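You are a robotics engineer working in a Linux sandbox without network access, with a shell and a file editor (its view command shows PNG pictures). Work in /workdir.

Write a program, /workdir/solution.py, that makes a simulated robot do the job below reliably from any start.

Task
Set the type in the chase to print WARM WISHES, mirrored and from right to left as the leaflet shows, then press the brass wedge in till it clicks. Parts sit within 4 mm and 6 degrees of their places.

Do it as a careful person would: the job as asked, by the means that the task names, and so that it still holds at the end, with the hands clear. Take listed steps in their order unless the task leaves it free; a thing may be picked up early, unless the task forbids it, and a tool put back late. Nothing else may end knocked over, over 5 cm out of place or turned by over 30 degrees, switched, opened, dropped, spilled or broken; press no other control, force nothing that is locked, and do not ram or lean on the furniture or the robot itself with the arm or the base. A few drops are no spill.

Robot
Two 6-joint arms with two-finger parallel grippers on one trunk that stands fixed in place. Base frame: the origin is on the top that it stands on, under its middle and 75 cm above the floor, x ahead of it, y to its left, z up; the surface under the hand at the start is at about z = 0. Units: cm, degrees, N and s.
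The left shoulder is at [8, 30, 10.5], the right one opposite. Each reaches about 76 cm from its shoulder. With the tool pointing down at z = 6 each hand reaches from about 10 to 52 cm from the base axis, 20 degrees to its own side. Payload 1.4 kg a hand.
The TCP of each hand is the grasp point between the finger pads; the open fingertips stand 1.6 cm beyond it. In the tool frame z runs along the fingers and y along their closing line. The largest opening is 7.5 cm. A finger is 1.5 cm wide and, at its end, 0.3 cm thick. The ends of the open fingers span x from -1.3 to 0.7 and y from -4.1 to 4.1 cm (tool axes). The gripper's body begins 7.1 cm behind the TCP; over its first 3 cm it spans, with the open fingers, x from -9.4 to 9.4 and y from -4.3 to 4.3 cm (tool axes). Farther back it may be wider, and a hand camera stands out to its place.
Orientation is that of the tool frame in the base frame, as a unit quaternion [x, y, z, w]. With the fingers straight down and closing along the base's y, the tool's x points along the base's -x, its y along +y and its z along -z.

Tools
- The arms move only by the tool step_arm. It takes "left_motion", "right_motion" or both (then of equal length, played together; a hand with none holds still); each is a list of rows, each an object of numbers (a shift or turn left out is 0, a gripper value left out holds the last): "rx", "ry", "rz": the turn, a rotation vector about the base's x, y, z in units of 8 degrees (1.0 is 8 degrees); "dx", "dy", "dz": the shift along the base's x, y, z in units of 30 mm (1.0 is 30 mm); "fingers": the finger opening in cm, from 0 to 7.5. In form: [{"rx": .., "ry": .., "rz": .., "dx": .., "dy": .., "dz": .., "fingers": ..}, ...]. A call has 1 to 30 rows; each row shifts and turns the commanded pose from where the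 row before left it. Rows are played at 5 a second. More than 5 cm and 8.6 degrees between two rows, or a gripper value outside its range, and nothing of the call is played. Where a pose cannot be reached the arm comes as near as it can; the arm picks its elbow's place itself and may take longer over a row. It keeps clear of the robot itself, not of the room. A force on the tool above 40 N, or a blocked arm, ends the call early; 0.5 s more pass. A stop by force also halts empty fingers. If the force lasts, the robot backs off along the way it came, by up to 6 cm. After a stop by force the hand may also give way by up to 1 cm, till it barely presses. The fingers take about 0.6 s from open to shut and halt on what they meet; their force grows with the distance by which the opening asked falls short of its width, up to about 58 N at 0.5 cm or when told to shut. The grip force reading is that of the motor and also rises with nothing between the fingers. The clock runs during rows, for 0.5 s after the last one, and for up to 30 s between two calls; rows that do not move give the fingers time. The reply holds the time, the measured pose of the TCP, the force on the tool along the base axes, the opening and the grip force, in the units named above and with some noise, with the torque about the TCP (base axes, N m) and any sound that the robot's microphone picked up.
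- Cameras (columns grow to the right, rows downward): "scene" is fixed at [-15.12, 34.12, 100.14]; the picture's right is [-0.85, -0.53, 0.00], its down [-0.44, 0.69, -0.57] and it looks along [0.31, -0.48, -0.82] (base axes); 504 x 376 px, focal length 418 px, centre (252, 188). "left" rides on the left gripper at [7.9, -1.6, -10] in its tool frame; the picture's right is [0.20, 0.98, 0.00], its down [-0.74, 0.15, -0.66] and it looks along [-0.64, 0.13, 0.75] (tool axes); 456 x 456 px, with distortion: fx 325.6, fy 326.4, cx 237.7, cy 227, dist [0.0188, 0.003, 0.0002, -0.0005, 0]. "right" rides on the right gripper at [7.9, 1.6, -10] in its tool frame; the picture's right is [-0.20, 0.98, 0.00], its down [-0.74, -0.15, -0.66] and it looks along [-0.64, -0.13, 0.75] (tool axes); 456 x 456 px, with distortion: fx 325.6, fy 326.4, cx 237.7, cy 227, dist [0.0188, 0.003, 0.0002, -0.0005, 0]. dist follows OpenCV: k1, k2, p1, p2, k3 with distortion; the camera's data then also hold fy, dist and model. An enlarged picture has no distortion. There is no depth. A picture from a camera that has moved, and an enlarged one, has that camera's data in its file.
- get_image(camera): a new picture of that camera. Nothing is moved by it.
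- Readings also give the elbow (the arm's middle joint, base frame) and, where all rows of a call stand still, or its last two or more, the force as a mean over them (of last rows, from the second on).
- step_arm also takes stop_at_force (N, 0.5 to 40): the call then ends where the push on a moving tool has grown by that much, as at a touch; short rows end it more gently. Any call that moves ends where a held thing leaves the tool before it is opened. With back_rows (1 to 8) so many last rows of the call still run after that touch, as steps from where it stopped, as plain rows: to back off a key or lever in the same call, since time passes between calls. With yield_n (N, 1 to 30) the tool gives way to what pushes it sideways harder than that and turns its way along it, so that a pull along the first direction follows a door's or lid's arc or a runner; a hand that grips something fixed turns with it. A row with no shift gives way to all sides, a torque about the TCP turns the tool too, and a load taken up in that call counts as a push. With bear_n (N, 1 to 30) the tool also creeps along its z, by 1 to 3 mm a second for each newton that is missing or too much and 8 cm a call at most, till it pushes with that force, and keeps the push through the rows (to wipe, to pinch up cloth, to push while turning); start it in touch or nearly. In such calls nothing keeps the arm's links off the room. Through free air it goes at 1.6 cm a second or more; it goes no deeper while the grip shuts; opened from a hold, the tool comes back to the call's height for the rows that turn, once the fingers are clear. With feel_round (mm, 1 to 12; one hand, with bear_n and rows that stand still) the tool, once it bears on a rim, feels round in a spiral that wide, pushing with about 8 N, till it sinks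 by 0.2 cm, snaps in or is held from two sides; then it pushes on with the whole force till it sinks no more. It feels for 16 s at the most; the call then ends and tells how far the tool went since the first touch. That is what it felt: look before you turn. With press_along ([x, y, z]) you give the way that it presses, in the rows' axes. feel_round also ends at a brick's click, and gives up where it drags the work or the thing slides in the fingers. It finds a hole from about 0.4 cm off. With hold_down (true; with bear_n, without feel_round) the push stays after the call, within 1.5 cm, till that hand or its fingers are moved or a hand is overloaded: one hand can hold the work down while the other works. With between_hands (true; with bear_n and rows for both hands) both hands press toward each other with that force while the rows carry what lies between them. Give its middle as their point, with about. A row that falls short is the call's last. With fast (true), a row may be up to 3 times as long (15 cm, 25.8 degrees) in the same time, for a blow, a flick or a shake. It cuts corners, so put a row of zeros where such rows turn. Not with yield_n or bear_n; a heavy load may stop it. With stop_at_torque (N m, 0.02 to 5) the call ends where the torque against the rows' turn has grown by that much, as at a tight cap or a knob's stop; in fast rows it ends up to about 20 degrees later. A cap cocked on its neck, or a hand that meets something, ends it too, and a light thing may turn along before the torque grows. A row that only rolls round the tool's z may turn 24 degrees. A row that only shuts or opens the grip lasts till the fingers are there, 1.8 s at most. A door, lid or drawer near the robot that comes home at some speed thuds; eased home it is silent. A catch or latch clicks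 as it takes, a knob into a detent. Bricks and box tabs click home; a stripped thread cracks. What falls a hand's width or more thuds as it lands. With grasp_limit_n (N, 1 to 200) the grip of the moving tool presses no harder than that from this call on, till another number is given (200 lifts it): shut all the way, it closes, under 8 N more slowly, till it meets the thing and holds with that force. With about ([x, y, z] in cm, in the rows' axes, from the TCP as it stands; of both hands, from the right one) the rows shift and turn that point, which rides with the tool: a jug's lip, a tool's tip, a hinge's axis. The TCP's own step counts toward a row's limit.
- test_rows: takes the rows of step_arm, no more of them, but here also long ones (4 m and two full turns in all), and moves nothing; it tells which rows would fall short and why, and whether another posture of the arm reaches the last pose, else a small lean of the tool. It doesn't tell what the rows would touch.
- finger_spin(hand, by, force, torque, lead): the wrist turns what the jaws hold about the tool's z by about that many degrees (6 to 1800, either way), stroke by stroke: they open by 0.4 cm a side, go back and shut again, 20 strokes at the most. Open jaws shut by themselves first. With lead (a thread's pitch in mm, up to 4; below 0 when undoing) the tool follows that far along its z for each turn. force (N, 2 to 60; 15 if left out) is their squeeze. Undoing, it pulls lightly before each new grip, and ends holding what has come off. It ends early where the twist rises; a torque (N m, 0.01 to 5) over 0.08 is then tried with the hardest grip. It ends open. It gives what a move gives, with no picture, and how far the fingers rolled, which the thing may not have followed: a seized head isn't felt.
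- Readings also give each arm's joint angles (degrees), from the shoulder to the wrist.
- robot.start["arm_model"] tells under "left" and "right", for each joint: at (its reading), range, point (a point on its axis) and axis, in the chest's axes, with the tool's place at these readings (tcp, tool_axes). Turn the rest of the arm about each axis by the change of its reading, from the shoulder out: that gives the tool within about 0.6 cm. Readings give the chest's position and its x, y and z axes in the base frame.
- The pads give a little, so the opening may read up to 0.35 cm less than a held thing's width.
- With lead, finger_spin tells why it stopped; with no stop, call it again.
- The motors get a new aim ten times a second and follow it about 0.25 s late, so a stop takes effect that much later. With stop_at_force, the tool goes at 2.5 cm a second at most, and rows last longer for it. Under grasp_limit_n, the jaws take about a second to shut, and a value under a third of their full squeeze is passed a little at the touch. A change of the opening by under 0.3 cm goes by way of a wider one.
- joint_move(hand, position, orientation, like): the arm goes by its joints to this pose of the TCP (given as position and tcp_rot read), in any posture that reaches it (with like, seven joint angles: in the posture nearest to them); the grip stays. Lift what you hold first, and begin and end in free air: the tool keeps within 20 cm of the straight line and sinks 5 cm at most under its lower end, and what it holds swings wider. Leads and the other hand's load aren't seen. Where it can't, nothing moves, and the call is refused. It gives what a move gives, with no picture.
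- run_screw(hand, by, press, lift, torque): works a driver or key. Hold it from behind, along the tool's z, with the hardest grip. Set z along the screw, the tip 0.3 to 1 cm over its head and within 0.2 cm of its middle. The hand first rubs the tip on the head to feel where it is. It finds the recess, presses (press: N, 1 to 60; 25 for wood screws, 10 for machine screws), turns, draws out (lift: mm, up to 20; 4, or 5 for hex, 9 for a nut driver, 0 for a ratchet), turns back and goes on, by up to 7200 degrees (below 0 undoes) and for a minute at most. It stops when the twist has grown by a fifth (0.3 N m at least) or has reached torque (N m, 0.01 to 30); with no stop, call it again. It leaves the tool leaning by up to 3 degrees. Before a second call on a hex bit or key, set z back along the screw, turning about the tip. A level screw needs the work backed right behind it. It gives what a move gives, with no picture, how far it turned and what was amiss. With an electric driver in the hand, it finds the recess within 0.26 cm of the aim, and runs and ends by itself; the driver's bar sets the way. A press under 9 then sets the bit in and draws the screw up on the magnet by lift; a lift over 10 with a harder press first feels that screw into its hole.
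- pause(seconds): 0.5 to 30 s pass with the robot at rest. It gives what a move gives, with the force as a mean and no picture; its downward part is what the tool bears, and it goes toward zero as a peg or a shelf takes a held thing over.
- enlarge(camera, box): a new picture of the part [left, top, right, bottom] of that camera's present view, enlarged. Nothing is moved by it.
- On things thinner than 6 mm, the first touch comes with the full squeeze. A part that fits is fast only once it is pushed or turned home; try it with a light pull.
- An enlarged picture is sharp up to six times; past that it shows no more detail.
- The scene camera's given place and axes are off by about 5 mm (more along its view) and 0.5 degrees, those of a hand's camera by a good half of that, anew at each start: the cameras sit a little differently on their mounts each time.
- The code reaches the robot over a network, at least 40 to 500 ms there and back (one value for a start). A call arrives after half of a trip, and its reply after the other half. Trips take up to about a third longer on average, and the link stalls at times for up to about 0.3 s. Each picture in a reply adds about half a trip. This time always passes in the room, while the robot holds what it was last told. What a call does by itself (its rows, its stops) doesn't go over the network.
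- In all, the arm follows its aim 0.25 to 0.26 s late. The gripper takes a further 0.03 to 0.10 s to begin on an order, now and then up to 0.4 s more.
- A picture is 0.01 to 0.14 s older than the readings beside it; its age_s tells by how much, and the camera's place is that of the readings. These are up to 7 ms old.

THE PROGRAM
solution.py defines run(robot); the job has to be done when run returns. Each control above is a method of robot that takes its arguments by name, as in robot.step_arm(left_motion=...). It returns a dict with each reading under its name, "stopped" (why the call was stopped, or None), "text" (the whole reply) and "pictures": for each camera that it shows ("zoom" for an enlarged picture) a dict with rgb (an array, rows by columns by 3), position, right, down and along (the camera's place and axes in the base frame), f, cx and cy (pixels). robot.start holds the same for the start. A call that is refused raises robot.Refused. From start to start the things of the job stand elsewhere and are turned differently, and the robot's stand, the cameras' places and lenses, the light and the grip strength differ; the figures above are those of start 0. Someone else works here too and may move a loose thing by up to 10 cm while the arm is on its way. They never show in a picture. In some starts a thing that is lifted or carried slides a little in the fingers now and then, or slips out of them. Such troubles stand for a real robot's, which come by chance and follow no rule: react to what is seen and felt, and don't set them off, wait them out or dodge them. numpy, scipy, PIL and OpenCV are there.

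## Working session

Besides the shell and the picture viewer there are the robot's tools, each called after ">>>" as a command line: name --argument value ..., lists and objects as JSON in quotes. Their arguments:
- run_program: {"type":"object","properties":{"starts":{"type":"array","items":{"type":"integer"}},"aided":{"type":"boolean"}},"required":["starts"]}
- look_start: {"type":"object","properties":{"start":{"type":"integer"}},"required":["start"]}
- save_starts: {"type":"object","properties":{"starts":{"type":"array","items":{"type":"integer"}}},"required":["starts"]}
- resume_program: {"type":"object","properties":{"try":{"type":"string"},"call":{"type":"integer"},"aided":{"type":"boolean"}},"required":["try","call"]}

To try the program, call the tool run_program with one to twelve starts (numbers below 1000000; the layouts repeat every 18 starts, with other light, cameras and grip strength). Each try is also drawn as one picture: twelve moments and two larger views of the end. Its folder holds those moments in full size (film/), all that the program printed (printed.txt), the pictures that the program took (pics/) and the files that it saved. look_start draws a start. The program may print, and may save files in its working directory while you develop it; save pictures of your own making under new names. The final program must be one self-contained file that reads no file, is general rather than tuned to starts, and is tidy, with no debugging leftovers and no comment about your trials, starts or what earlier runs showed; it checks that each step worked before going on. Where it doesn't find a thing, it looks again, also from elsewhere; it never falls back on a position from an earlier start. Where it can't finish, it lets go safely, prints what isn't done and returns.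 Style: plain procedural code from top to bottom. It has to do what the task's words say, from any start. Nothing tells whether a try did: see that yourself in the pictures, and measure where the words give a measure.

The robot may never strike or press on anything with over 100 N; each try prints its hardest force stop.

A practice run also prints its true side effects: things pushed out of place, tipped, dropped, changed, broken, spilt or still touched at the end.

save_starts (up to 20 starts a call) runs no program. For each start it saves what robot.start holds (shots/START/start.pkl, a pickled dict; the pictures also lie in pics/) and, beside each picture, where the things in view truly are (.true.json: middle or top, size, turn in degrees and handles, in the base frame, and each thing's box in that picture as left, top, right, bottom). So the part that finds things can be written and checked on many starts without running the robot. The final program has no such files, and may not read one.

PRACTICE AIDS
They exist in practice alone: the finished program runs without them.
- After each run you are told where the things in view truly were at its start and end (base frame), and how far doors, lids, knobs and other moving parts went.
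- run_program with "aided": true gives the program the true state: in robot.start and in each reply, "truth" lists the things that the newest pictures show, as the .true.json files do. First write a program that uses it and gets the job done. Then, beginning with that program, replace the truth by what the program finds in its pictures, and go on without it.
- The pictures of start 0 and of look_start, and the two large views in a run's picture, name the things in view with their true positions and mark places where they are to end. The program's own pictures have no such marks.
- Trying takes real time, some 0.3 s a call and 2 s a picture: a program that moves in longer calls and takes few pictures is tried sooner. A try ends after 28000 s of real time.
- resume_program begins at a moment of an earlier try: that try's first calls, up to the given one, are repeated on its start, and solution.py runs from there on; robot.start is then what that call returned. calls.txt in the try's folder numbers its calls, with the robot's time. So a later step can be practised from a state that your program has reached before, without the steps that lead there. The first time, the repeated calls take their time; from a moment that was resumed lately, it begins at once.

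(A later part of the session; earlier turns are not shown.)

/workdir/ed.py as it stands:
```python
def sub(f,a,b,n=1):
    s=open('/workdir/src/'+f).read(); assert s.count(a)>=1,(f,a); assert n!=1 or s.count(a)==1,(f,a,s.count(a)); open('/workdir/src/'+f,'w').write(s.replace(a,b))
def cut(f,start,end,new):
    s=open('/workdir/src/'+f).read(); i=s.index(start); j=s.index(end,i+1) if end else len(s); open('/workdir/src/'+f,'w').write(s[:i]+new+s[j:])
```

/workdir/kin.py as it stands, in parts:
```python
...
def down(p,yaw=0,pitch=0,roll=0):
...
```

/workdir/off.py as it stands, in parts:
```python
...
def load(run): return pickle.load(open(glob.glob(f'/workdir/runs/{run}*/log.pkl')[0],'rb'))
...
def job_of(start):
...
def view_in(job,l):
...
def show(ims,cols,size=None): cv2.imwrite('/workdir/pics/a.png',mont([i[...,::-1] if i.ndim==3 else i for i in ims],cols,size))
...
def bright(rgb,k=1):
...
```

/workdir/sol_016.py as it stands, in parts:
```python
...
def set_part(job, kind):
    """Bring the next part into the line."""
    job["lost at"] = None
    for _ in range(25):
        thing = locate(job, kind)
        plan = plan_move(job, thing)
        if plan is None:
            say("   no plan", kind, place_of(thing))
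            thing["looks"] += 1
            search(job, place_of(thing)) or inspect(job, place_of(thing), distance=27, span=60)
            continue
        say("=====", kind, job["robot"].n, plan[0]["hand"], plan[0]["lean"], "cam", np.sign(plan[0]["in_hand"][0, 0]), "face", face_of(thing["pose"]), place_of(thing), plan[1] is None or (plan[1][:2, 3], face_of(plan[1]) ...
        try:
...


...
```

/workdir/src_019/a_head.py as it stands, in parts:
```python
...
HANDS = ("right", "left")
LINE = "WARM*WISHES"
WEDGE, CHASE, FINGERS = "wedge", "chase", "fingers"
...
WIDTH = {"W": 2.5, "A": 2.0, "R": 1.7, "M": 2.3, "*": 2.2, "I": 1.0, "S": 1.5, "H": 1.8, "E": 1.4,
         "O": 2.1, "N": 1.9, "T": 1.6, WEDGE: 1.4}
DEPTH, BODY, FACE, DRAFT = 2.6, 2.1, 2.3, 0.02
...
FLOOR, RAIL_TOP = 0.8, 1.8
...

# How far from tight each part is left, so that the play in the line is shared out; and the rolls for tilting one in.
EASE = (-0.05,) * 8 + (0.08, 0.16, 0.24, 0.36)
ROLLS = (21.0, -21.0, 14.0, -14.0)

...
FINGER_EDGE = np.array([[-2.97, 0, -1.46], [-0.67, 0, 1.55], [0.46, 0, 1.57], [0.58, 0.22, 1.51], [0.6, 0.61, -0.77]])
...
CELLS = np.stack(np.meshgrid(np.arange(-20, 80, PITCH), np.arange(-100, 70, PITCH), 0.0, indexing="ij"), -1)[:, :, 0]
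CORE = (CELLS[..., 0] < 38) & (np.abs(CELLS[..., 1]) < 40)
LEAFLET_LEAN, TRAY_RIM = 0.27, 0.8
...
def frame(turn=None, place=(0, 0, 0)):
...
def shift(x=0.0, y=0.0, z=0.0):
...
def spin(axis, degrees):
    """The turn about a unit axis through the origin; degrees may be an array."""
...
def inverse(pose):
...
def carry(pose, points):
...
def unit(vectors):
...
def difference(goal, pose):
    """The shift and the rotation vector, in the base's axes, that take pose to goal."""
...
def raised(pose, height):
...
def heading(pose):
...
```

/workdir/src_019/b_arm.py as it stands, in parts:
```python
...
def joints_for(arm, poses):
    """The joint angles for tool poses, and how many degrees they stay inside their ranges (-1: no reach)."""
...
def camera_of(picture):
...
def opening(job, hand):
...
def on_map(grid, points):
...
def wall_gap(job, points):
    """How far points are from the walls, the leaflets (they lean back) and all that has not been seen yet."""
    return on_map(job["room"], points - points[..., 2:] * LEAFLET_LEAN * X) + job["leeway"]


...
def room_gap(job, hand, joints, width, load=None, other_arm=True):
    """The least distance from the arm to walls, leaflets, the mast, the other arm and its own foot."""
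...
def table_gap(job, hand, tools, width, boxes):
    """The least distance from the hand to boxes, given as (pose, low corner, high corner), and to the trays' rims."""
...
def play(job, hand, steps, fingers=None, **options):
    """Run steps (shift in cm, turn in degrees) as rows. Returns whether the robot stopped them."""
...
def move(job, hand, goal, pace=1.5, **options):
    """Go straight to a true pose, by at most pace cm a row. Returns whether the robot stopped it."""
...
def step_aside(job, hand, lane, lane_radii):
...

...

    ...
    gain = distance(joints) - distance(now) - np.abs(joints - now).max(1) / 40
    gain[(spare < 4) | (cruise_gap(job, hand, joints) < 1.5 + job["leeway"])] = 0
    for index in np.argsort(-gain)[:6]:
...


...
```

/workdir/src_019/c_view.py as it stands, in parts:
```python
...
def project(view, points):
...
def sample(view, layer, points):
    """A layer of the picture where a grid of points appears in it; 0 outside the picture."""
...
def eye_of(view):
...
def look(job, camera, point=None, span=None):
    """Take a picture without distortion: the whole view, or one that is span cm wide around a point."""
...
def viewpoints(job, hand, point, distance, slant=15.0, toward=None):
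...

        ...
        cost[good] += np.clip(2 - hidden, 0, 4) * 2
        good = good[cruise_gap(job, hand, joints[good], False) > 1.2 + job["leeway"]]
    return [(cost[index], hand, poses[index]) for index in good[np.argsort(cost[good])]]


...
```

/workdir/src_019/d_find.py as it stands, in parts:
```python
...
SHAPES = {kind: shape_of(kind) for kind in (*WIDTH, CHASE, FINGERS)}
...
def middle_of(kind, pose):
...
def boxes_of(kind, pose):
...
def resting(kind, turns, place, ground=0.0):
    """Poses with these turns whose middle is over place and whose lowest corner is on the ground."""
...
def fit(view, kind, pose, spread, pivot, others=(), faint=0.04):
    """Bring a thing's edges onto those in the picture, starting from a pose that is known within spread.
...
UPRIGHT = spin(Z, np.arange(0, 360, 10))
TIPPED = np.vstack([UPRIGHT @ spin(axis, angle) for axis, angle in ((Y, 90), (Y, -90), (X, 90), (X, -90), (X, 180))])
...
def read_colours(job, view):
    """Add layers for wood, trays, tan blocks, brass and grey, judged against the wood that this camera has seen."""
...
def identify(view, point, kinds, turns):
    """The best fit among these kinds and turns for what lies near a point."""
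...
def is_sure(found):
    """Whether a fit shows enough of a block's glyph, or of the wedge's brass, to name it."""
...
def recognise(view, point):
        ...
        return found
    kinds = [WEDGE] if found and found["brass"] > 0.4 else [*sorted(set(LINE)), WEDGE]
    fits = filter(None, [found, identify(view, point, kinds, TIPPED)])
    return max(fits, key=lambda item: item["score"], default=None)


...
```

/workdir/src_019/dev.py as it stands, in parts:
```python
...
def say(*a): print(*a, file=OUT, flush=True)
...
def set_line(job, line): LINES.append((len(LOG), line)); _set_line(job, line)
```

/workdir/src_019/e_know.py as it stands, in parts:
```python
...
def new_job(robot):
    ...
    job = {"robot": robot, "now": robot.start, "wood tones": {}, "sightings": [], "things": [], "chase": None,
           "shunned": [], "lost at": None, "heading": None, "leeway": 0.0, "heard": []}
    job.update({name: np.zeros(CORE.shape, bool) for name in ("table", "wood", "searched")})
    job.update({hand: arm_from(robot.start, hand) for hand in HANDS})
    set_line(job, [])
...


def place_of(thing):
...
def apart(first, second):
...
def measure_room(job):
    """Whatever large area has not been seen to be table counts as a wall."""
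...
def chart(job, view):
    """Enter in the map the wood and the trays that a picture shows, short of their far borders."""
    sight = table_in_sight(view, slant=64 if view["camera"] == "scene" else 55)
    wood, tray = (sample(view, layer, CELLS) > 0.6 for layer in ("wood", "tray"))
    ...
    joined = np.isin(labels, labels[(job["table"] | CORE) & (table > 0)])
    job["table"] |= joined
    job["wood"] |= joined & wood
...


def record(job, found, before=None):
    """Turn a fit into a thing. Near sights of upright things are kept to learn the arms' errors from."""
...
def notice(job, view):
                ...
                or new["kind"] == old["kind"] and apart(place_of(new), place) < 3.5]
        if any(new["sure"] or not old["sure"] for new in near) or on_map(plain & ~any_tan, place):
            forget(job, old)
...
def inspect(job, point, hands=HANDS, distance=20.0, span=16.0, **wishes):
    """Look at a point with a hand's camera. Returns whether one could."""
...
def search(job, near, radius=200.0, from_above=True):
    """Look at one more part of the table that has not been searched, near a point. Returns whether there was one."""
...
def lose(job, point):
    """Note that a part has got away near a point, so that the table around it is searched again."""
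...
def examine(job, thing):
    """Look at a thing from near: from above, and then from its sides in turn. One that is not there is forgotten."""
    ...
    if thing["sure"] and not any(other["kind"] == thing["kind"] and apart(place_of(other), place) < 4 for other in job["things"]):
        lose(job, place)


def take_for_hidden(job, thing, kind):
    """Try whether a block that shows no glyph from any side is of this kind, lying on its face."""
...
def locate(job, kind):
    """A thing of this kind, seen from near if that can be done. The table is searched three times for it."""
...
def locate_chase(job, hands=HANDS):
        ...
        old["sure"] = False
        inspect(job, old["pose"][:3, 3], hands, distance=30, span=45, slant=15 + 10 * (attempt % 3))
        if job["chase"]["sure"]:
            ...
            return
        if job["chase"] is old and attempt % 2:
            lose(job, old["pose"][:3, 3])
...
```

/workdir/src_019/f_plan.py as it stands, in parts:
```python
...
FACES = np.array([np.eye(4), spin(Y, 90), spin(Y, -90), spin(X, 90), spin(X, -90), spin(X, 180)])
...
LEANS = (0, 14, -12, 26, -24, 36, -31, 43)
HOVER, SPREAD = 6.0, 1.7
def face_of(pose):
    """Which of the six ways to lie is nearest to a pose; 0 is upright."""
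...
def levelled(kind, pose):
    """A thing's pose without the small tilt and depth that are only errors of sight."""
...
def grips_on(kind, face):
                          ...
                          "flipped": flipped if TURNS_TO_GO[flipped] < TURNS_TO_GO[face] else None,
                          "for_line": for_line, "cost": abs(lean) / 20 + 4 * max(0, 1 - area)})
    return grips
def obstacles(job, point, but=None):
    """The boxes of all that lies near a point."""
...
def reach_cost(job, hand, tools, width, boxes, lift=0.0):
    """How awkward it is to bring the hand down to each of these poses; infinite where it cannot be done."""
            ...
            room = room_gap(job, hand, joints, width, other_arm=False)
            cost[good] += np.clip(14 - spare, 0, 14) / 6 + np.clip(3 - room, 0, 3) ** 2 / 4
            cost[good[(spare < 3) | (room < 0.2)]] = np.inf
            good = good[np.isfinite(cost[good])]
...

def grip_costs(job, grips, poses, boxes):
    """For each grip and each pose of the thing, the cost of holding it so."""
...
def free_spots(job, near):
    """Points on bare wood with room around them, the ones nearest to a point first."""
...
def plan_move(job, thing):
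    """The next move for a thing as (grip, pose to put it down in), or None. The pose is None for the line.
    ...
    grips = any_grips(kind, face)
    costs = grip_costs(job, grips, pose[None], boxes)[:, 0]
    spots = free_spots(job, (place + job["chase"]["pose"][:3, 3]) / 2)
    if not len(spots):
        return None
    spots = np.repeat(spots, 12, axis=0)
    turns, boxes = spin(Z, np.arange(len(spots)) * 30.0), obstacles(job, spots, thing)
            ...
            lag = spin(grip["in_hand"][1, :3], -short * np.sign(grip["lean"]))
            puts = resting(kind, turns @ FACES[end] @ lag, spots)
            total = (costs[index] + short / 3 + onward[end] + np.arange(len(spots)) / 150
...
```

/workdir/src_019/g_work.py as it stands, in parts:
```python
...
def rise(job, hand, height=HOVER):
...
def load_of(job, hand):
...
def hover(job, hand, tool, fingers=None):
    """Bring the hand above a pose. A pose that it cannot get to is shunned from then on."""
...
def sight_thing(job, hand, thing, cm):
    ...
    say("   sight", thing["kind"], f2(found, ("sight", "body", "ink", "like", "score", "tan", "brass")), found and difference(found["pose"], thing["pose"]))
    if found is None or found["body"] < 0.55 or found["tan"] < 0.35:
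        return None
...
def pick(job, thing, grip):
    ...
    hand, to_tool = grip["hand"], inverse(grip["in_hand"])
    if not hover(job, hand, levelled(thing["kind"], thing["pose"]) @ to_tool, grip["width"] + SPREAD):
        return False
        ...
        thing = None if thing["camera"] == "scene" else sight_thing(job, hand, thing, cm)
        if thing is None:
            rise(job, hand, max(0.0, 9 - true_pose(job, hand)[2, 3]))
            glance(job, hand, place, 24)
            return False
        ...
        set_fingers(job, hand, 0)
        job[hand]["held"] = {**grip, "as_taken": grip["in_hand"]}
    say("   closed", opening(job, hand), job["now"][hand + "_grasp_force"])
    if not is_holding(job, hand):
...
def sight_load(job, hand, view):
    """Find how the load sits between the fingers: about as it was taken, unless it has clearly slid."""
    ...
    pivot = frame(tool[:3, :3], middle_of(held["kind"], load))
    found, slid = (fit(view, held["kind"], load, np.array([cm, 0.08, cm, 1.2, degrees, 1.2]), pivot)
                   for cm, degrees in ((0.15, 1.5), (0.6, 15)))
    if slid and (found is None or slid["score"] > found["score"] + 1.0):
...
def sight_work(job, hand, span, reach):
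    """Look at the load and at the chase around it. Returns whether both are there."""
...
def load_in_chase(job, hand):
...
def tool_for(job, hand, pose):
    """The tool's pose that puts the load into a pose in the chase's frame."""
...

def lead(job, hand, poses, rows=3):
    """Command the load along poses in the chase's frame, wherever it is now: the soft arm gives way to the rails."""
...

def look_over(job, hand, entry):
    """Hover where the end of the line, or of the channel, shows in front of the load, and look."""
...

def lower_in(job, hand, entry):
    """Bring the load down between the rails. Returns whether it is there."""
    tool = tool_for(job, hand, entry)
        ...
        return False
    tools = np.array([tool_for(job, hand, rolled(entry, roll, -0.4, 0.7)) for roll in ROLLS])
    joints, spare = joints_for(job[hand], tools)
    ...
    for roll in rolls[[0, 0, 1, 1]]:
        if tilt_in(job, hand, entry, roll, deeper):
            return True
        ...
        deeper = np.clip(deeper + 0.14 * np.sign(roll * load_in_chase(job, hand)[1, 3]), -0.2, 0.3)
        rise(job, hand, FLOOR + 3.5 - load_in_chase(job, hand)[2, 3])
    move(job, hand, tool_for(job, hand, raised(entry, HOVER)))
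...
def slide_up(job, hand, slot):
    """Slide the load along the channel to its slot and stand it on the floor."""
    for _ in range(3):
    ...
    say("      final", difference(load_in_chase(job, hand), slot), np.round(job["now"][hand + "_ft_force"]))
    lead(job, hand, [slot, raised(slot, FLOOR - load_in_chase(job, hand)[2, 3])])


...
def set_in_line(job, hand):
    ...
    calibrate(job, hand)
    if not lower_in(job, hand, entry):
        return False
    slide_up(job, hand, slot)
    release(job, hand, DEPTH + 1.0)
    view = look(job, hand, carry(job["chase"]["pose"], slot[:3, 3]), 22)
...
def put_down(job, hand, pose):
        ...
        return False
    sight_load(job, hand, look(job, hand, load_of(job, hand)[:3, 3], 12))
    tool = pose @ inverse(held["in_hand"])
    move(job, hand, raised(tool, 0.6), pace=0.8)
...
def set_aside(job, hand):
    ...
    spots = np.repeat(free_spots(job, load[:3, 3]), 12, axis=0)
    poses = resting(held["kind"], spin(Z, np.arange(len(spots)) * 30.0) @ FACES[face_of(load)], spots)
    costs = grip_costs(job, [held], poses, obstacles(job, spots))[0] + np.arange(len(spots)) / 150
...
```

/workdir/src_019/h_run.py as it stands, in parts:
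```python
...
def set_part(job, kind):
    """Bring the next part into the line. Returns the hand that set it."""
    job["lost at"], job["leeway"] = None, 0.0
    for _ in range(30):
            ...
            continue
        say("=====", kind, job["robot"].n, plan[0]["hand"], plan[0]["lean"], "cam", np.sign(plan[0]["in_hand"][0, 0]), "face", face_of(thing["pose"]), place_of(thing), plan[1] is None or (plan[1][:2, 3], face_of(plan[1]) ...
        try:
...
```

```bash
cd /workdir && cat > e20.py <<'E'
from ed import *
# leeway out
sub('b_arm.py',' * LEAFLET_LEAN * X) + job["leeway"]',' * LEAFLET_LEAN * X)')
sub('b_arm.py','< 1.5 + job["leeway"])','< 1.5)')
sub('c_view.py','> 1.2 + job["leeway"]]','> 1.2]')
sub('e_know.py','"leeway": 0.0, ','')
sub('a_head.py','ROLLS = (21.0, -21.0, 14.0, -14.0)','ROLLS = (17.0, -17.0, 12.0, -12.0)')
# wedge both ways
sub('d_find.py','''    kinds = [WEDGE] if found and found["brass"] > 0.4 else [*sorted(set(LINE)), WEDGE]
    fits = filter(None, [found, identify(view, point, kinds, TIPPED)])
    return max(fits, key=lambda item: item["score"], default=None)''','''    if found and found["brass"] > 0.4:
        fits = [found, identify(view, point, [WEDGE], UPRIGHT), identify(view, point, [WEDGE], TIPPED)]
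    else:
        fits = [found, identify(view, point, [*sorted(set(LINE)), WEDGE], TIPPED)]
    return max(filter(None, fits), key=lambda item: item["score"], default=None)''')
# scene does not replace hand
sub('e_know.py','''        if any(new["sure"] or not old["sure"] for new in near) or on_map(plain & ~any_tan, place):''',
'''        coarser = (view["camera"] == "scene" != old["camera"] and old["sure"]
                   and any(new["kind"] == old["kind"] and apart(place_of(new), place) < 2.5 for new in near))
        if not coarser and (any(new["sure"] or not old["sure"] for new in near) or on_map(plain & ~any_tan, place)):''')
sub('e_know.py','''        inspect(job, old["pose"][:3, 3], hands, distance=30, span=45, slant=15 + 10 * (attempt % 3))''',
'''        side = {"slant": 25, "toward": (old["pose"] @ spin(Z, 90 * attempt))[:3, 0]} if attempt else {}
        inspect(job, old["pose"][:3, 3], hands, distance=30, span=45, **side)''')
sub('e_know.py','''if job["chase"] is old and attempt % 2:''','''if job["chase"] is old and attempt % 3 == 2:''')
# loose grips
sub('f_plan.py','''def grip_costs(job''','''def loose_grips(job, kind, pose, boxes):
    """The best few grips from above that are not square to a thing, for one that lies askew or close to a wall."""
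    yaw, lean, higher = np.array(list(product(range(0, 360, 10), LEANS, (-0.6, -0.1, 0.4)))).T
    tools = spin(Z, yaw) @ spin(Y, 180 - lean)
    finger, middle = carry(tools, FINGER_EDGE), middle_of(kind, pose)
    tips = np.maximum(middle[2] + higher, 0.3) - finger[..., 2].min(1)
    tools[:, :3, 3] = (middle - finger[:, 1:4:2].mean(1)) * (X + Y) + tips[:, None] * Z
    across = np.abs(tools[:, :3, 1] @ pose[:3, :3])
    widths = np.ceil(across @ SHAPES[kind]["size"] * 2) / 2 - 0.7
    own = 5 + np.degrees(np.arccos(across.max(1).clip(0, 1))) / 6 + np.abs(lean) / 20 + 3 * higher
    grips = []
    for hand, width in product(HANDS, np.unique(widths)):
        alike = np.flatnonzero(widths == width)
        costs = own[alike] + reach_cost(job, hand, tools[alike], width + SPREAD, boxes)
        grips += [(cost, {"kind": kind, "hand": hand, "in_hand": inverse(tools[index]) @ pose, "width": width,
                          "lean": lean[index], "flipped": None, "loose": True, "cost": own[index]})
                  for cost, index in zip(costs, alike) if cost < np.inf]
    return [grip for _, grip in sorted(grips, key=lambda item: item[0])[:8]]


def grip_costs(job''')
sub('f_plan.py','''"for_line": for_line, "cost"''','''"for_line": for_line, "loose": False, "cost"''')
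sub('f_plan.py','''    costs = grip_costs(job, grips, pose[None], boxes)[:, 0]
    spots = free_spots(job, (place''','''    costs = grip_costs(job, grips, pose[None], boxes)[:, 0]
    if costs.min() > 9:
        grips += loose_grips(job, kind, pose, boxes)
        costs = grip_costs(job, grips, pose[None], boxes)[:, 0]
    spots = free_spots(job, (place''')
sub('f_plan.py','''            puts = resting(kind, turns @ FACES[end] @ lag, spots)''','''            puts = resting(kind, turns @ (pose if grip["loose"] else FACES[end] @ lag), spots)''')
# work
sub('g_work.py','''found["body"] < 0.55 or found["tan"] < 0.35:''','''found["body"] < 0.55 or found["tan"] < 0.35 and not is_sure(found):''')
sub('g_work.py','''        if thing is None:
            rise(''','''        if thing is None:
            job["shunned"].append((hand, tool))
            rise(''')
sub('g_work.py','''    if not hover(job, hand, levelled(thing["kind"], thing["pose"]) @ to_tool, grip["width"] + SPREAD):''','''    tool = levelled(thing["kind"], thing["pose"]) @ to_tool
    if not hover(job, hand, tool, grip["width"] + SPREAD):''')
sub('g_work.py','''        job[hand]["held"] = {**grip, "as_taken": grip["in_hand"]}
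''','''        width = max(opening(job, hand), WIDTH["I"]) if grip["loose"] else grip["width"]
        job[hand]["held"] = {**grip, "as_taken": grip["in_hand"], "width": width}
''')
sub('g_work.py','''    found, slid = (fit(view, held["kind"], load, np.array([cm, 0.08, cm, 1.2, degrees, 1.2]), pivot)
''','''    boxes = boxes_of(CHASE, job["chase"]["pose"])
    found, slid = (fit(view, held["kind"], load, np.array([cm, 0.08, cm, 1.2, degrees, 1.2]), pivot, boxes)
''')
cut('g_work.py','def lead(','def look_over(','''def follow(job, hand, poses):
    """Lead the load through poses in the chase's frame. Returns False where it has got onto a rail.

    Its height and its place along the channel are corrected on the way. Across, the soft arm gives way to the rails.
    """
    lifted = 0.0
    for before, pose in zip(poses, poses[1:]):
        miss = (load_in_chase(job, hand) - before)[:3, 3]
        say("      follow", load_in_chase(job, hand)[1, 3].round(2), difference(load_in_chase(job, hand), before), np.round(job["now"][hand + "_ft_force"]))
        if load_in_chase(job, hand)[1, 3] * np.sign(before[1, 3]) > 0.5 and abs(miss[1]) < 0.25:
            return False
        lift = np.clip(lifted - np.clip(0.8 * miss[2], -0.15, 0.25), -0.6, 0.5) - lifted
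        lifted += lift
        step = difference(tool_for(job, hand, shift(-0.5 * miss[0], 0, lift) @ pose), tool_for(job, hand, before))
        play(job, hand, [step / 2] * 2)
    return True


def rolled(entry, roll, across, depth):
    """A part's pose, rolled to one side, with its foot so far off to that side and its lower edge so far below the rails."""
    height = RAIL_TOP - depth + DEPTH / 2 * abs(np.sin(np.radians(roll)))
    return shift(entry[0, 3], np.copysign(1, roll) * across, height) @ spin(X, -roll) @ frame(entry[:3, :3])


def is_between_rails(job, hand):
    across, height = load_in_chase(job, hand)[1:3, 3]
    return abs(across) < 0.22 and height < RAIL_TOP - 0.35


def tilt_in(job, hand, entry, roll, deeper):
    """Dip one lower edge of the load between the rails, lay its side against a rail and level it as it goes down."""
    steer(job, hand, rolled(entry, roll, -0.45, -1.5), (0.4, 0.4, 0.4), 2)
    if not sight_work(job, hand, 20, 0.25):
        return False
    steer(job, hand, rolled(entry, roll, -0.5, -0.35), (0.25, 0.2, 0.25), 3)
    dip = 0.028 * abs(roll) + deeper
    ways = ((1, -0.42, dip), (1, -0.14, dip), (1, 0.14, dip + 0.05), (1, 0.42, dip + 0.12), (0.85, 0.68, 0.7),
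            (0.56, 0.68, 0.75), (0.28, 0.68, 0.75), (0, 0.5, 0.75), (0, 0, 0.75))
    poses = [rolled(entry, share * roll, across, depth) for share, across, depth in ways]
    steer(job, hand, poses[0], (0.4, 0.3, 0.12), 2)
    if not (follow(job, hand, poses) and sight_work(job, hand, 20, 0.25)):
        return False
    say("      led", difference(load_in_chase(job, hand), entry), np.round(job["now"][hand + "_ft_force"]))
    if abs(load_in_chase(job, hand)[1, 3]) < 0.22:
        steer(job, hand, poses[-1], (0.4, np.inf, 0.25), 2)
    return is_between_rails(job, hand)


''')
sub('g_work.py','def lower_in(job, hand, entry):\n    """Bring the load down between the rails. Returns whether it is there."""','def lower_in(job, hand, entry, slot):\n    """Bring the load down between the rails and into its slot. Returns whether it is there."""')
sub('g_work.py','rolled(entry, roll, -0.4, 0.7)','rolled(entry, roll, -0.4, 0.4)')
sub('g_work.py','if tilt_in(job, hand, entry, roll, deeper):','if tilt_in(job, hand, entry, roll, deeper) and slide_up(job, hand, slot):')
sub('g_work.py','''        rise(job, hand, FLOOR + 3.5 - load_in_chase(job, hand)[2, 3])''','''        rise(job, hand, FLOOR + 3.5 - load_in_chase(job, hand)[2, 3])''')
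sub('g_work.py','''stand it on the floor."""''','''stand it on the floor. Returns whether it is there."""''')
sub('g_work.py','''    lead(job, hand, [slot, raised(slot, FLOOR - load_in_chase(job, hand)[2, 3])])
''','''    if not is_between_rails(job, hand):
        return False
    play(job, hand, [np.r_[(FLOOR - load_in_chase(job, hand)[2, 3]) * Z, 0, 0, 0] / 3] * 3)
    return True
''')
sub('g_work.py','''    if not lower_in(job, hand, entry):
        return False
    slide_up(job, hand, slot)
''','''    if not lower_in(job, hand, entry, slot):
        return False
''')
sub('g_work.py','''    sight_load(job, hand, look(job, hand, load_of(job, hand)[:3, 3], 12))
''','''    if not held["loose"]:
        sight_load(job, hand, look(job, hand, load_of(job, hand)[:3, 3], 12))
''')
sub('g_work.py','''    poses = resting(held["kind"], spin(Z, np.arange(len(spots)) * 30.0) @ FACES[face_of(load)], spots)''','''    lying = load if held["loose"] else FACES[face_of(load)]
    poses = resting(held["kind"], spin(Z, np.arange(len(spots)) * 30.0) @ lying, spots)''')
sub('h_run.py','''        lose(job, place)
        if any(other is thing for other in job["things"]):
            examine(job, thing)
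''','''        still = [other for other in job["things"] if other["kind"] == thing["kind"] and apart(place_of(other), place) < 4]
        examine(job, still[0]) if still else lose(job, place)
''')
cut('h_run.py','    job["lost at"], job["leeway"]','        say("=====",','''    job["lost at"] = None
    for _ in range(24):
        thing = locate(job, kind)
        plan = plan_move(job, thing)
        if plan is None:
            say("   no plan", kind, place_of(thing))
            if not search(job, place_of(thing), 16):
                examine(job, thing)
            continue
''')
sub('h_run.py','''plan[0]["lean"], "cam"''','''int(plan[0]["lean"]), "LOOSE" * plan[0]["loose"], "cam"''')
E
python e20.py && sh mk.sh && cat t28.py | head -30
```

```text
from off import *
d=load(sys.argv[1]); job=d['job']; kind=sys.argv[2]; set_line(job,job['line'])
t=max([t for t in job['things'] if t['kind']==kind and t['sure']],key=lambda t:t['score'])
print([(x['kind'],x['sure'],np.round(place_of(x),1).tolist()) for x in job['things'] if apart(place_of(x),place_of(t))<14])
pose=levelled(kind,t['pose']); print('heading',heading(pose),'face',face_of(pose),'room',on_map(job['room'],place_of(t)))
boxes=obstacles(job,place_of(t),t)
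for g in any_grips(kind,face_of(pose)):
    h=g['hand']; tool=(pose@inverse(g['in_hand']))[None]; w=g['width']+SPREAD
    j,s=joints_for(job[h],tool); j2,s2=joints_for(job[h],raised(tool,HOVER))
    if min(s[0],s2[0])>-0.5:
        c,r=outline(job[h],j,w); o,orad=balls_now(job,other_hand(h))
        print(h,g['lean'],'%4.0f'%heading(tool[0]),'table %.1f'%table_gap(job,h,tool,w,boxes)[0],'spare %.0f %.0f'%(s[0],s2[0]),'own %.1f'%gap_between(c[:,10:],r[10:],c[:,:5],r[:5])[0],'oth %.1f'%(gap_between(c,r,o[:3],orad[:3])[0]-.5),'wall %.1f'%(wall_gap(job,c[:,4:])-r[4:]).min(),'hover %.1f'%room_gap(job,h,j2,w,other_arm=False)[0])
print(free_spots(job,place_of(t))[:3])
```

```bash
cd /workdir && cat > e21.py <<'E'
from ed import *
sub('g_work.py','''    lifted = 0.0
''','''    lifted, side = 0.0, np.sign((poses[1] - poses[0])[1, 3])
''')
sub('g_work.py','''if load_in_chase(job, hand)[1, 3] * np.sign(before[1, 3]) > 0.5 and abs(miss[1]) < 0.25:''','''if load_in_chase(job, hand)[1, 3] * side > 0.5:''')
cut('g_work.py','def rolled(','def is_between','''def rolled(entry, side, roll, across, depth):
    """A part's pose, rolled to one side, with its foot so far off to that side and its lower edge so far below the rails."""
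    height = RAIL_TOP - depth + DEPTH / 2 * np.sin(np.radians(roll))
    return shift(entry[0, 3], side * across, height) @ spin(X, -side * roll) @ frame(entry[:3, :3])


''')
sub('g_work.py','def tilt_in(job, hand, entry, roll, deeper)','def tilt_in(job, hand, entry, side, roll, deeper)')
sub('g_work.py','rolled(entry, roll, -0.45','rolled(entry, side, roll, -0.45')
sub('g_work.py','rolled(entry, roll, -0.5,','rolled(entry, side, roll, -0.5,')
sub('g_work.py','0.028 * abs(roll)','0.028 * roll')
sub('g_work.py','rolled(entry, share * roll','rolled(entry, side, share * roll')
cut('g_work.py','    tools = np.array([tool_for(job, hand, rolled(','        rise(job, hand, FLOOR + 3.5','''    tools = np.array([tool_for(job, hand, rolled(entry, side, roll, -0.4, 0.4)) for side, roll in ROLLS])
    joints, spare = joints_for(job[hand], tools)
    room = np.minimum(room_gap(job, hand, joints, DEPTH), 3 * table_gap(job, hand, tools, DEPTH, obstacles(job, tool[:3, 3])))
    rolls = ROLLS[np.argsort(-np.minimum(spare, 8) - 4 * np.minimum(room, 1) - ROLLS[:, 1] / 4 - np.minimum(spare, 30) / 60)]
    say("   rolls", rolls.prod(1), spare, room)
    move(job, hand, tool_for(job, hand, raised(entry, 4.0)))
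    deeper = 0.0
    for side, roll in rolls[[0, 0, 1, 1]]:
        if tilt_in(job, hand, entry, side, roll, deeper) and slide_up(job, hand, slot):
            return True
        say("   MISSED", side * roll, load_in_chase(job, hand)[:3, 3] - entry[:3, 3])
        deeper = np.clip(deeper + 0.16 * np.sign(side * load_in_chase(job, hand)[1, 3]), -0.2, 0.35)
''')
sub('a_head.py','ROLLS = (17.0, -17.0, 12.0, -12.0)','ROLLS = np.array([(1, 17.0), (-1, 17.0), (1, 12.0), (-1, 12.0)])')
sub('a_head.py','and the rolls for tilting one in.','and the sides and rolls to tilt one in.')
E
python e21.py && sh mk.sh && cat > t30.py <<'E'
from off import *
say=print
for run,kind in (('019_start1/','W'),('019_start3','S'),('019_start7',WEDGE),('019_start2','W')):
    d=pickle.load(open(f'/workdir/runs/{run}/log.pkl','rb')); job=d['job']; set_line(job,job['line'])
    for t in [t for t in job['things'] if t['kind']==kind and t['sure']]:
        t0=time.time(); p=plan_move(job,t)
        print(run,kind,place_of(t),'room',on_map(job['room'],place_of(t)),round(heading(t['pose'])),p and (p[0]['hand'],p[0]['lean'],p[0]['loose'],round(p[0]['cost'],1),p[0]['width'],p[1] is None or p[1][:3,3]),round(time.time()-t0,1))
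E
python t30.py
```

```text
019_start1/ W [ 41.76 -53.27   1.59] room 3.0 30 ('right', np.float64(43.0), True, np.float64(8.7), np.float64(2.8), array([ 35., -15.,   0.])) 1.8
019_start3 S [ 24.3  -54.01   1.52] room 2.0 -62 None 0.9
019_start7 wedge [26.24 -1.99  0.93] room 22.0 -173 ('right', np.float64(0.0), True, np.float64(12.7), np.float64(3.8), array([10.68,  1.37,  0.7 ])) 1.1
019_start2 W [62.08  2.25  1.18] room 5.6968994 107 ('left', np.float64(43.0), True, np.float64(9.2), np.float64(2.8), array([31.5, -8.5,  0. ])) 2.1
```

```bash
cd /workdir && python mp.py 019_start3 019_start2 && ls runs/019_start3 | head; ls shots 2>/dev/null | head -30
```

```text
calls.txt
film
film.png
log.pkl
out.txt
pics
printed.txt
solution.py
0
1
10
11
12
13
14
15
16
17
2
3
4
5
6
7
8
9
```

View /workdir/pics/a.png

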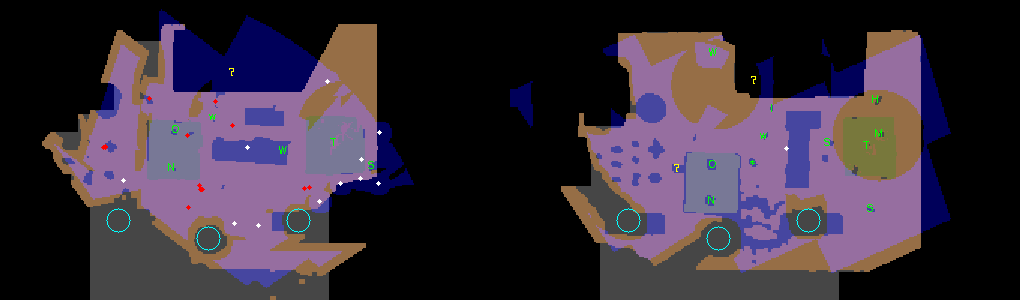

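```bash
cd /workdir && python - <<'E'
from off import *
d=load('019_start3'); job=job_of(d['start']); 
for h in HANDS: job[h]=d['job'][h]
ims=[bright(d['start']['pictures']['scene']['rgb'])]
P=np.array([23.8,-53.1,1.2]); c=[]
for l in d['log']:
    if l['out'].get('pictures') and l['args']['camera']!='scene':
        p=l['out']['pictures']['zoom']; v={'pose':camera_of(p),'f':p['f'],'centre':np.array([p['cx'],p['cy']])}
        q=project(v,P)
        if (q>30).all() and (q<420).all() and p['f']<420: c.append(l)
print([l['n'] for l in c])
for l in c[:1]+c[-1:]: ims.append(bright(l['out']['pictures']['zoom']['rgb']))
show(ims,3,(400,400))
E
```

```text
[82, 87, 97, 101, 106, 130, 506, 511, 516, 521, 526, 531, 536, 541, 546, 551, 556, 561, 566, 571, 649, 653, 662, 666, 669, 674, 681, 685, 689]Traceback (most recent call last):
  File "<stdin>", line 13, in <module>
  File "/workdir/off.py", line 23, in show
    def show(ims,cols,size=None): cv2.imwrite('/workdir/pics/a.png',mont([i[...,::-1] if i.ndim==3 else i for i in ims],cols,size))
                                                                    ~~~~^^^^^^^^^^^^^^^^^^^^^^^^^^^^^^^^^^^^^^^^^^^^^^^^^^^^^^^^^^
  File "/workdir/mont.py", line 3, in mont
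    if size: ims=[cv2.resize(i,(size,int(i.shape[0]*size/i.shape[1])),interpolation=cv2.INTER_AREA if size<i.shape[1] else cv2.INTER_CUBIC) for i in ims]
                                         ~~~~~~~~~~~~~~~^~~~~~~~~~~
TypeError: unsupported operand type(s) for /: 'tuple' and 'int'
```

View /workdir/pics/a.png

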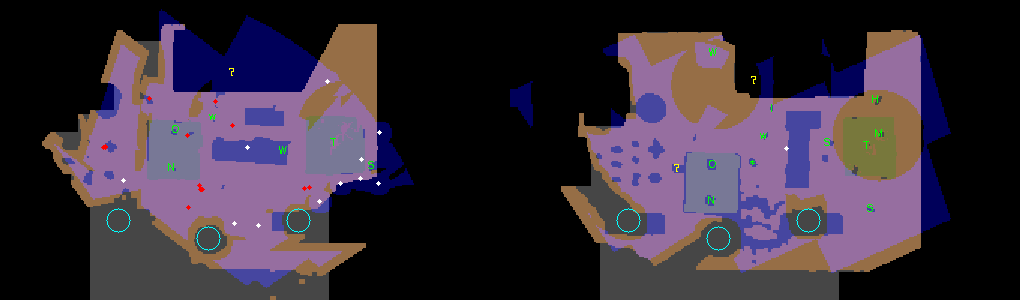

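```bash
cd /workdir && python - <<'E'
from off import *
d=load('019_start3'); L={l['n']:l for l in d['log']}
ims=[bright(d['start']['pictures']['scene']['rgb'])[:,128:]]
for n in (506,689): ims.append(bright(L[n]['out']['pictures']['zoom']['rgb']))
show(ims,3,376)
E
```

```text
(no output)
```

View /workdir/pics/a.png

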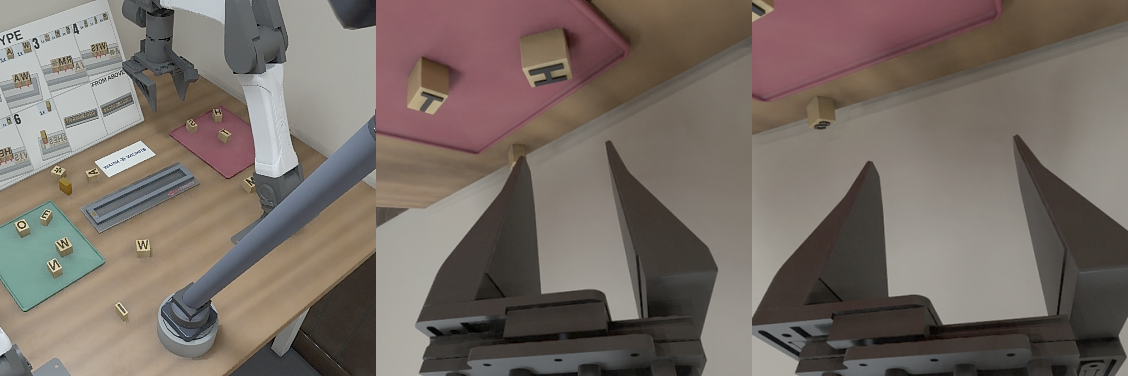

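```bash
cd /workdir && cat > e22.py <<'E'
from ed import *
cut('f_plan.py','    yaw, lean, higher = np.array(','    grips = []\n    for hand, width','''    yaw, lean, roll, higher = np.array(list(product(range(0, 360, 12), LEANS, (0, 18, -18, 30, -30), (-0.6, -0.1, 0.4)))).T
    tools, size = spin(Z, yaw) @ spin(Y, 180 - lean) @ spin(X, roll), SHAPES[kind]["size"]
    across, slope = np.abs(tools[:, :3, 1] @ pose[:3, :3]), np.abs(tools[:, 2, 1])
    widths = np.ceil(across @ size * 2) / 2 - 0.9
    finger, middle = carry(tools, FINGER_EDGE), middle_of(kind, pose)
    tips = np.maximum(middle[2] + higher, 0.3 + slope * (widths + SPREAD) / 2)
    tools[:, :3, 3] = (middle - finger[:, 1:4:2].mean(1)) * (X + Y) + (tips - finger[..., 2].min(1))[:, None] * Z
    overlap = middle[2] + np.abs(pose[2, :3]) @ size / 2 - tips - slope * size[across.argmax(1)] / 2
    own = 5 + np.degrees(np.arccos(across.max(1).clip(0, 1))) / 6 + np.abs(lean) / 20 + 3 * np.clip(1.5 - overlap, 0, 2)
''')
sub('f_plan.py','alike = np.flatnonzero(widths == width)','alike = np.flatnonzero((widths == width) & (overlap > 0.45))')
sub('f_plan.py','''np.clip(3 - room, 0, 3) ** 2 / 4
''','''np.clip(3 - room, 0, 3) ** 2 / 4 + 3 * np.clip(1.2 - room, 0, 1)
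''')
sub('f_plan.py','''"lean": lean[index], "flipped"''','''"lean": lean[index], "roll": roll[index], "flipped"''')
E
python e22.py && sed -i "s/p\[0\]\['loose'\],/p[0].get('roll'),/" t30.py && python t30.py
```

```text
019_start1/ W [ 41.76 -53.27   1.59] room 3.0 30 ('right', np.float64(43.0), np.float64(18.0), np.float64(9.4), np.float64(2.1), array([ 35., -15.,   0.])) 1.9
019_start3 S [ 24.3  -54.01   1.52] room 2.0 -62 None 1.1
019_start7 wedge [26.24 -1.99  0.93] room 22.0 -173 ('left', np.float64(43.0), np.float64(0.0), np.float64(16.4), np.float64(3.6), array([12.28,  1.4 ,  0.7 ])) 0.6
019_start2 W [62.08  2.25  1.18] room 5.6968994 107 ('left', np.float64(43.0), np.float64(-18.0), np.float64(10.1), np.float64(2.6), array([31.5, -8.5,  0. ])) 2.3
```

```bash
cd /workdir && cat > t31.py <<'E'
from off import *
say=print
d=load('019_start3'); job=d['job']; set_line(job,job['line'])
t=[t for t in job['things'] if t['kind']=='S' and t['sure']][0]; print(t['camera'],t['scale'],place_of(t))
for x in range(34,6,-2):
    print(x,''.join('#' if on_map(job['room'],np.array([x,y,0.]))<=0 else '.' if on_map(job['table'],np.array([x,y,0.])) else '?' for y in np.arange(-40,-60,-.5)))
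_rc=reach_cost; rows=[]
def reach_cost(job,hand,tools,width,boxes,lift=0):
    if hand=='right' and len(tools)>1:
        j,s=joints_for(job[hand],tools); g=table_gap(job,hand,tools,width,boxes); j2,s2=joints_for(job[hand],raised(tools,HOVER))
        r=room_gap(job,hand,j,width,other_arm=False); r2=room_gap(job,hand,j2,width,other_arm=False)
        for k in range(len(tools)):
            if min(s[k],s2[k])>3 and g[k]>0: rows.append((min(r[k],r2[k]),r[k],r2[k],s[k],g[k],heading(tools[k]),*tools[k][:3,2]))
    return _rc(job,hand,tools,width,boxes,lift)
loose_grips(job,'S',levelled('S',t['pose']),obstacles(job,place_of(t),t))
print(np.array(sorted(rows)[::-1][:6]))
E
python t31.py; grep -n "#" runs/019_start3/out.txt | grep -v heard | cut -c1-150 | head -5
```

```text
scene 10.919059455257527 [ 24.3  -54.01   1.52]
34 .......................?........########
32 ................................########
30 .................................#######
28 ................................########
26 ...............................?########
24 ...........................?????########
22 ........????????................########
20 ...........................#############
18 .....###################################
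16 ....####################################
14 ########################################
12 ########################################
10 ########################################
8 ########################################
[]
```

```bash
cd /workdir && sed -i 's/^loose_grips(job/import off; off.reach_cost=reach_cost\nloose_grips(job/; /^for x in range/,+1d' t31.py && python t31.py && python - <<'E'
from off import *
say=print
d=load('019_start3'); job=d['job']; ims=[]
P=np.array([13,-49,0.]); c=[]
for l in d['log']:
    if l['out'].get('pictures'):
        v=view_in(job,l); q=project(v,P)
        if (q>10).all() and (q<np.array(v['clear'].shape[::-1])-10).all() and sample(v,'clear',P[None,None])[0,0]>.5: c.append(v)
print([(v['n'],v['camera'][0],int(np.degrees(np.arccos(unit(eye_of(v)-P)[2])))) for v in c])
for v in [c[0],c[len(c)//2],c[-1]]:
    read_colours(job,v); im=bright(v['rgb']); m=im.copy(); m[v['wood']>0]=(0,200,0); m[v['clear']==0]=0
    for i in (im,m): cv2.circle(i,project(v,P).astype(int).tolist(),5,(255,0,0),1)
    ims+=[im,m]
show([cv2.resize(i,(330,330)) for i in ims[0::2]+ims[1::2]],3)
E
```

```text
scene 10.919059455257527 [ 24.3  -54.01   1.52]
[[  -2.3    -2.     -2.3    12.55    0.2   -96.     -0.36   -0.45   -0.82]
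 [  -2.3    -2.3    -2.3    12.55    0.58  -96.     -0.36   -0.45   -0.82]
 [  -2.9    -2.3    -2.9    25.38    0.7  -108.     -0.45   -0.37   -0.82]
 [  -2.9    -2.3    -2.9    25.38    0.2  -108.     -0.45   -0.37   -0.82]
 [  -3.1    -2.3    -3.1    25.38    1.2  -108.     -0.45   -0.37   -0.82]
 [  -3.3    -3.3    -3.3     4.15    0.07  -84.     -0.46   -0.4    -0.79]]
[(3, 's', 49), (4, 's', 49), (8, 's', 49), (82, 'l', 73), (87, 'l', 77), (97, 'l', 81), (101, 'l', 82), (106, 'l', 76), (130, 'l', 69), (506, 'r', 70), (511, 'r', 71), (516, 'r', 70), (521, 'r', 70), (526, 'r', 70), (531, 'r', 70), (536, 'r', 70), (541, 'r', 70), (546, 'r', 70), (551, 'r', 70), (556, 'r', 70), (561, 'r', 70), (566, 'r', 70), (571, 'r', 70), (681, 'r', 62), (685, 'l', 64), (690, 's', 49)]
```

View /workdir/pics/a.png

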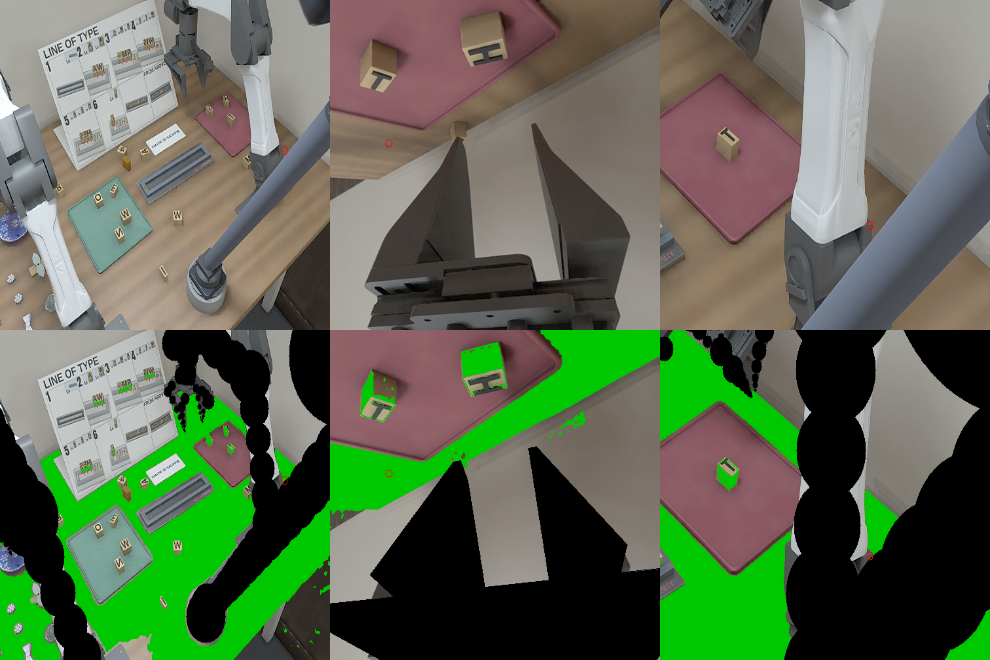

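```bash
cd /workdir && python - <<'E'
from ed import *
sub('e_know.py','slant=64 if view["camera"] == "scene" else 55)','slant=64 if view["camera"] == "scene" else 70)')
E
cat > t32.py <<'E'
from off import *
import off
off.say=print
ims=[]
for run in ('019_start3','019_start1/','019_start2','019_start4','019_start7','019_start15'):
    d=pickle.load(open(f'/workdir/runs/{run}/log.pkl','rb')); job=d['job']; now=job['now']; old=job['table'].copy()
    for l in d['log']:
        if l['out'].get('pictures') and l['args']['camera']!='scene' and l['n']>12 and l['out']['pictures']['zoom']['f']<700 and l['n']%3==0:
            v=view_in(job,l); read_colours(job,v); chart(job,v)
    job['now']=now; set_line(job,job['line'])
    im=np.zeros(CORE.shape+(3,),np.uint8); im[job['room']>0]=80; im[job['table']]=(255,0,0); im[old]=(160,120,60); ims.append(im[::-1,::-1])
    if run=='019_start3':
        t=[t for t in job['things'] if t['kind']=='S' and t['sure']][0]
        for dy in (0,.9):
            t['pose']=shift(y=dy)@t['pose']; p=plan_move(job,t); print(on_map(job['room'],place_of(t)),p and {k:v for k,v in p[0].items() if k!='in_hand'})
show(ims,3)
E
python t32.py
```

```text
2.0 {'kind': 'S', 'hand': 'right', 'width': np.float64(2.1), 'lean': np.float64(-31.0), 'roll': np.float64(18.0), 'flipped': None, 'loose': True, 'cost': np.float64(11.745056766890919)}
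3.0 {'kind': 'S', 'hand': 'right', 'width': np.float64(1.6), 'lean': np.float64(-24.0), 'roll': np.float64(18.0), 'flipped': None, 'loose': True, 'cost': np.float64(8.992386169396061)}
```

View /workdir/pics/a.png

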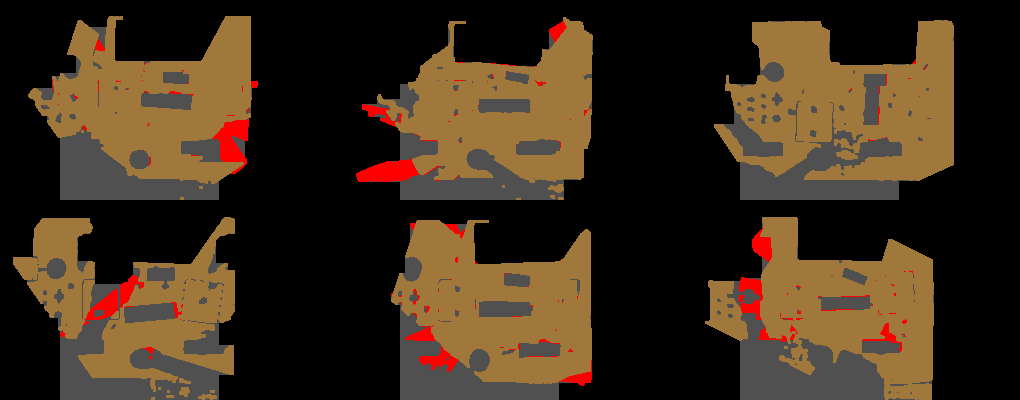

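```bash
cd /workdir && python - <<'E'
from ed import *
cut('e_know.py','''    job["table"] |= joined''','def record(','''    job["views"] += sight
    job["votes"] += joined
    job["table"] = job["votes"] > 0.4 * job["views"]
    job["wood"] |= joined & wood
    measure_room(job)


''')
sub('e_know.py','''    job.update({hand: arm_from''','''    job.update({name: np.zeros(CORE.shape) for name in ("views", "votes")})
    job.update({hand: arm_from''')
sub('e_know.py','''short of their far borders."""''','''short of their far borders. Pictures outvote each other."""''')
E
cat > t32.py <<'E'
from off import *
import off
off.say=print
ims=[]
for run in ('019_start3','019_start1/','019_start2','019_start4','019_start7','019_start15'):
    d=pickle.load(open(f'/workdir/runs/{run}/log.pkl','rb')); job=d['job']; now=job['now']; old=job['table'].copy()
    job['table']=old&False; job['views']=old*0.; job['votes']=old*0.
    for l in d['log']:
        if l['out'].get('pictures') and (l['args']['camera']=='scene' or l['n']>12 and l['out']['pictures']['zoom']['f']<700 and l['n']%3==0):
            v=view_in(job,l); read_colours(job,v); chart(job,v)
    im=np.zeros(CORE.shape+(3,),np.uint8); im[job['room']>0]=80; im[job['table']]=(255,0,0); im[old]=(0,0,255); im[old&(job['room']>0)]=(0,200,200);im[old&job['table']]=(160,120,60); ims.append(im[::-1,::-1])
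    print(run,[float(CELLS[int((x+20)*2),np.argmax(job['room'][int((x+20)*2)]>0),1]) for x in range(10,60,5)])
show(ims,3)
E
python t32.py
```

```text
019_start3 [-54.0, -54.0, -54.5, -55.5, -55.5, -55.5, -55.5, -55.5, -55.5, -55.5]
019_start1/ [-52.0, -52.5, -52.0, -52.0, -52.0, -52.0, -52.0, -52.0, -52.0, -52.0]
019_start2 [-67.0, -64.5, -63.5, -67.0, -67.0, -66.0, -67.0, -67.0, -64.5, -67.0]
019_start4 [-39.5, -39.5, -45.0, -47.5, -47.5, -47.5, -47.5, -44.0, -38.0, -38.0]
019_start7 [-54.5, -54.5, -54.5, -55.5, -55.5, -55.5, -55.5, -55.5, -55.5, -55.5]
019_start15 [-56.5, -56.5, -57.0, -57.0, -56.5, -56.5, -52.0, -52.0, -52.0, -46.5]
```

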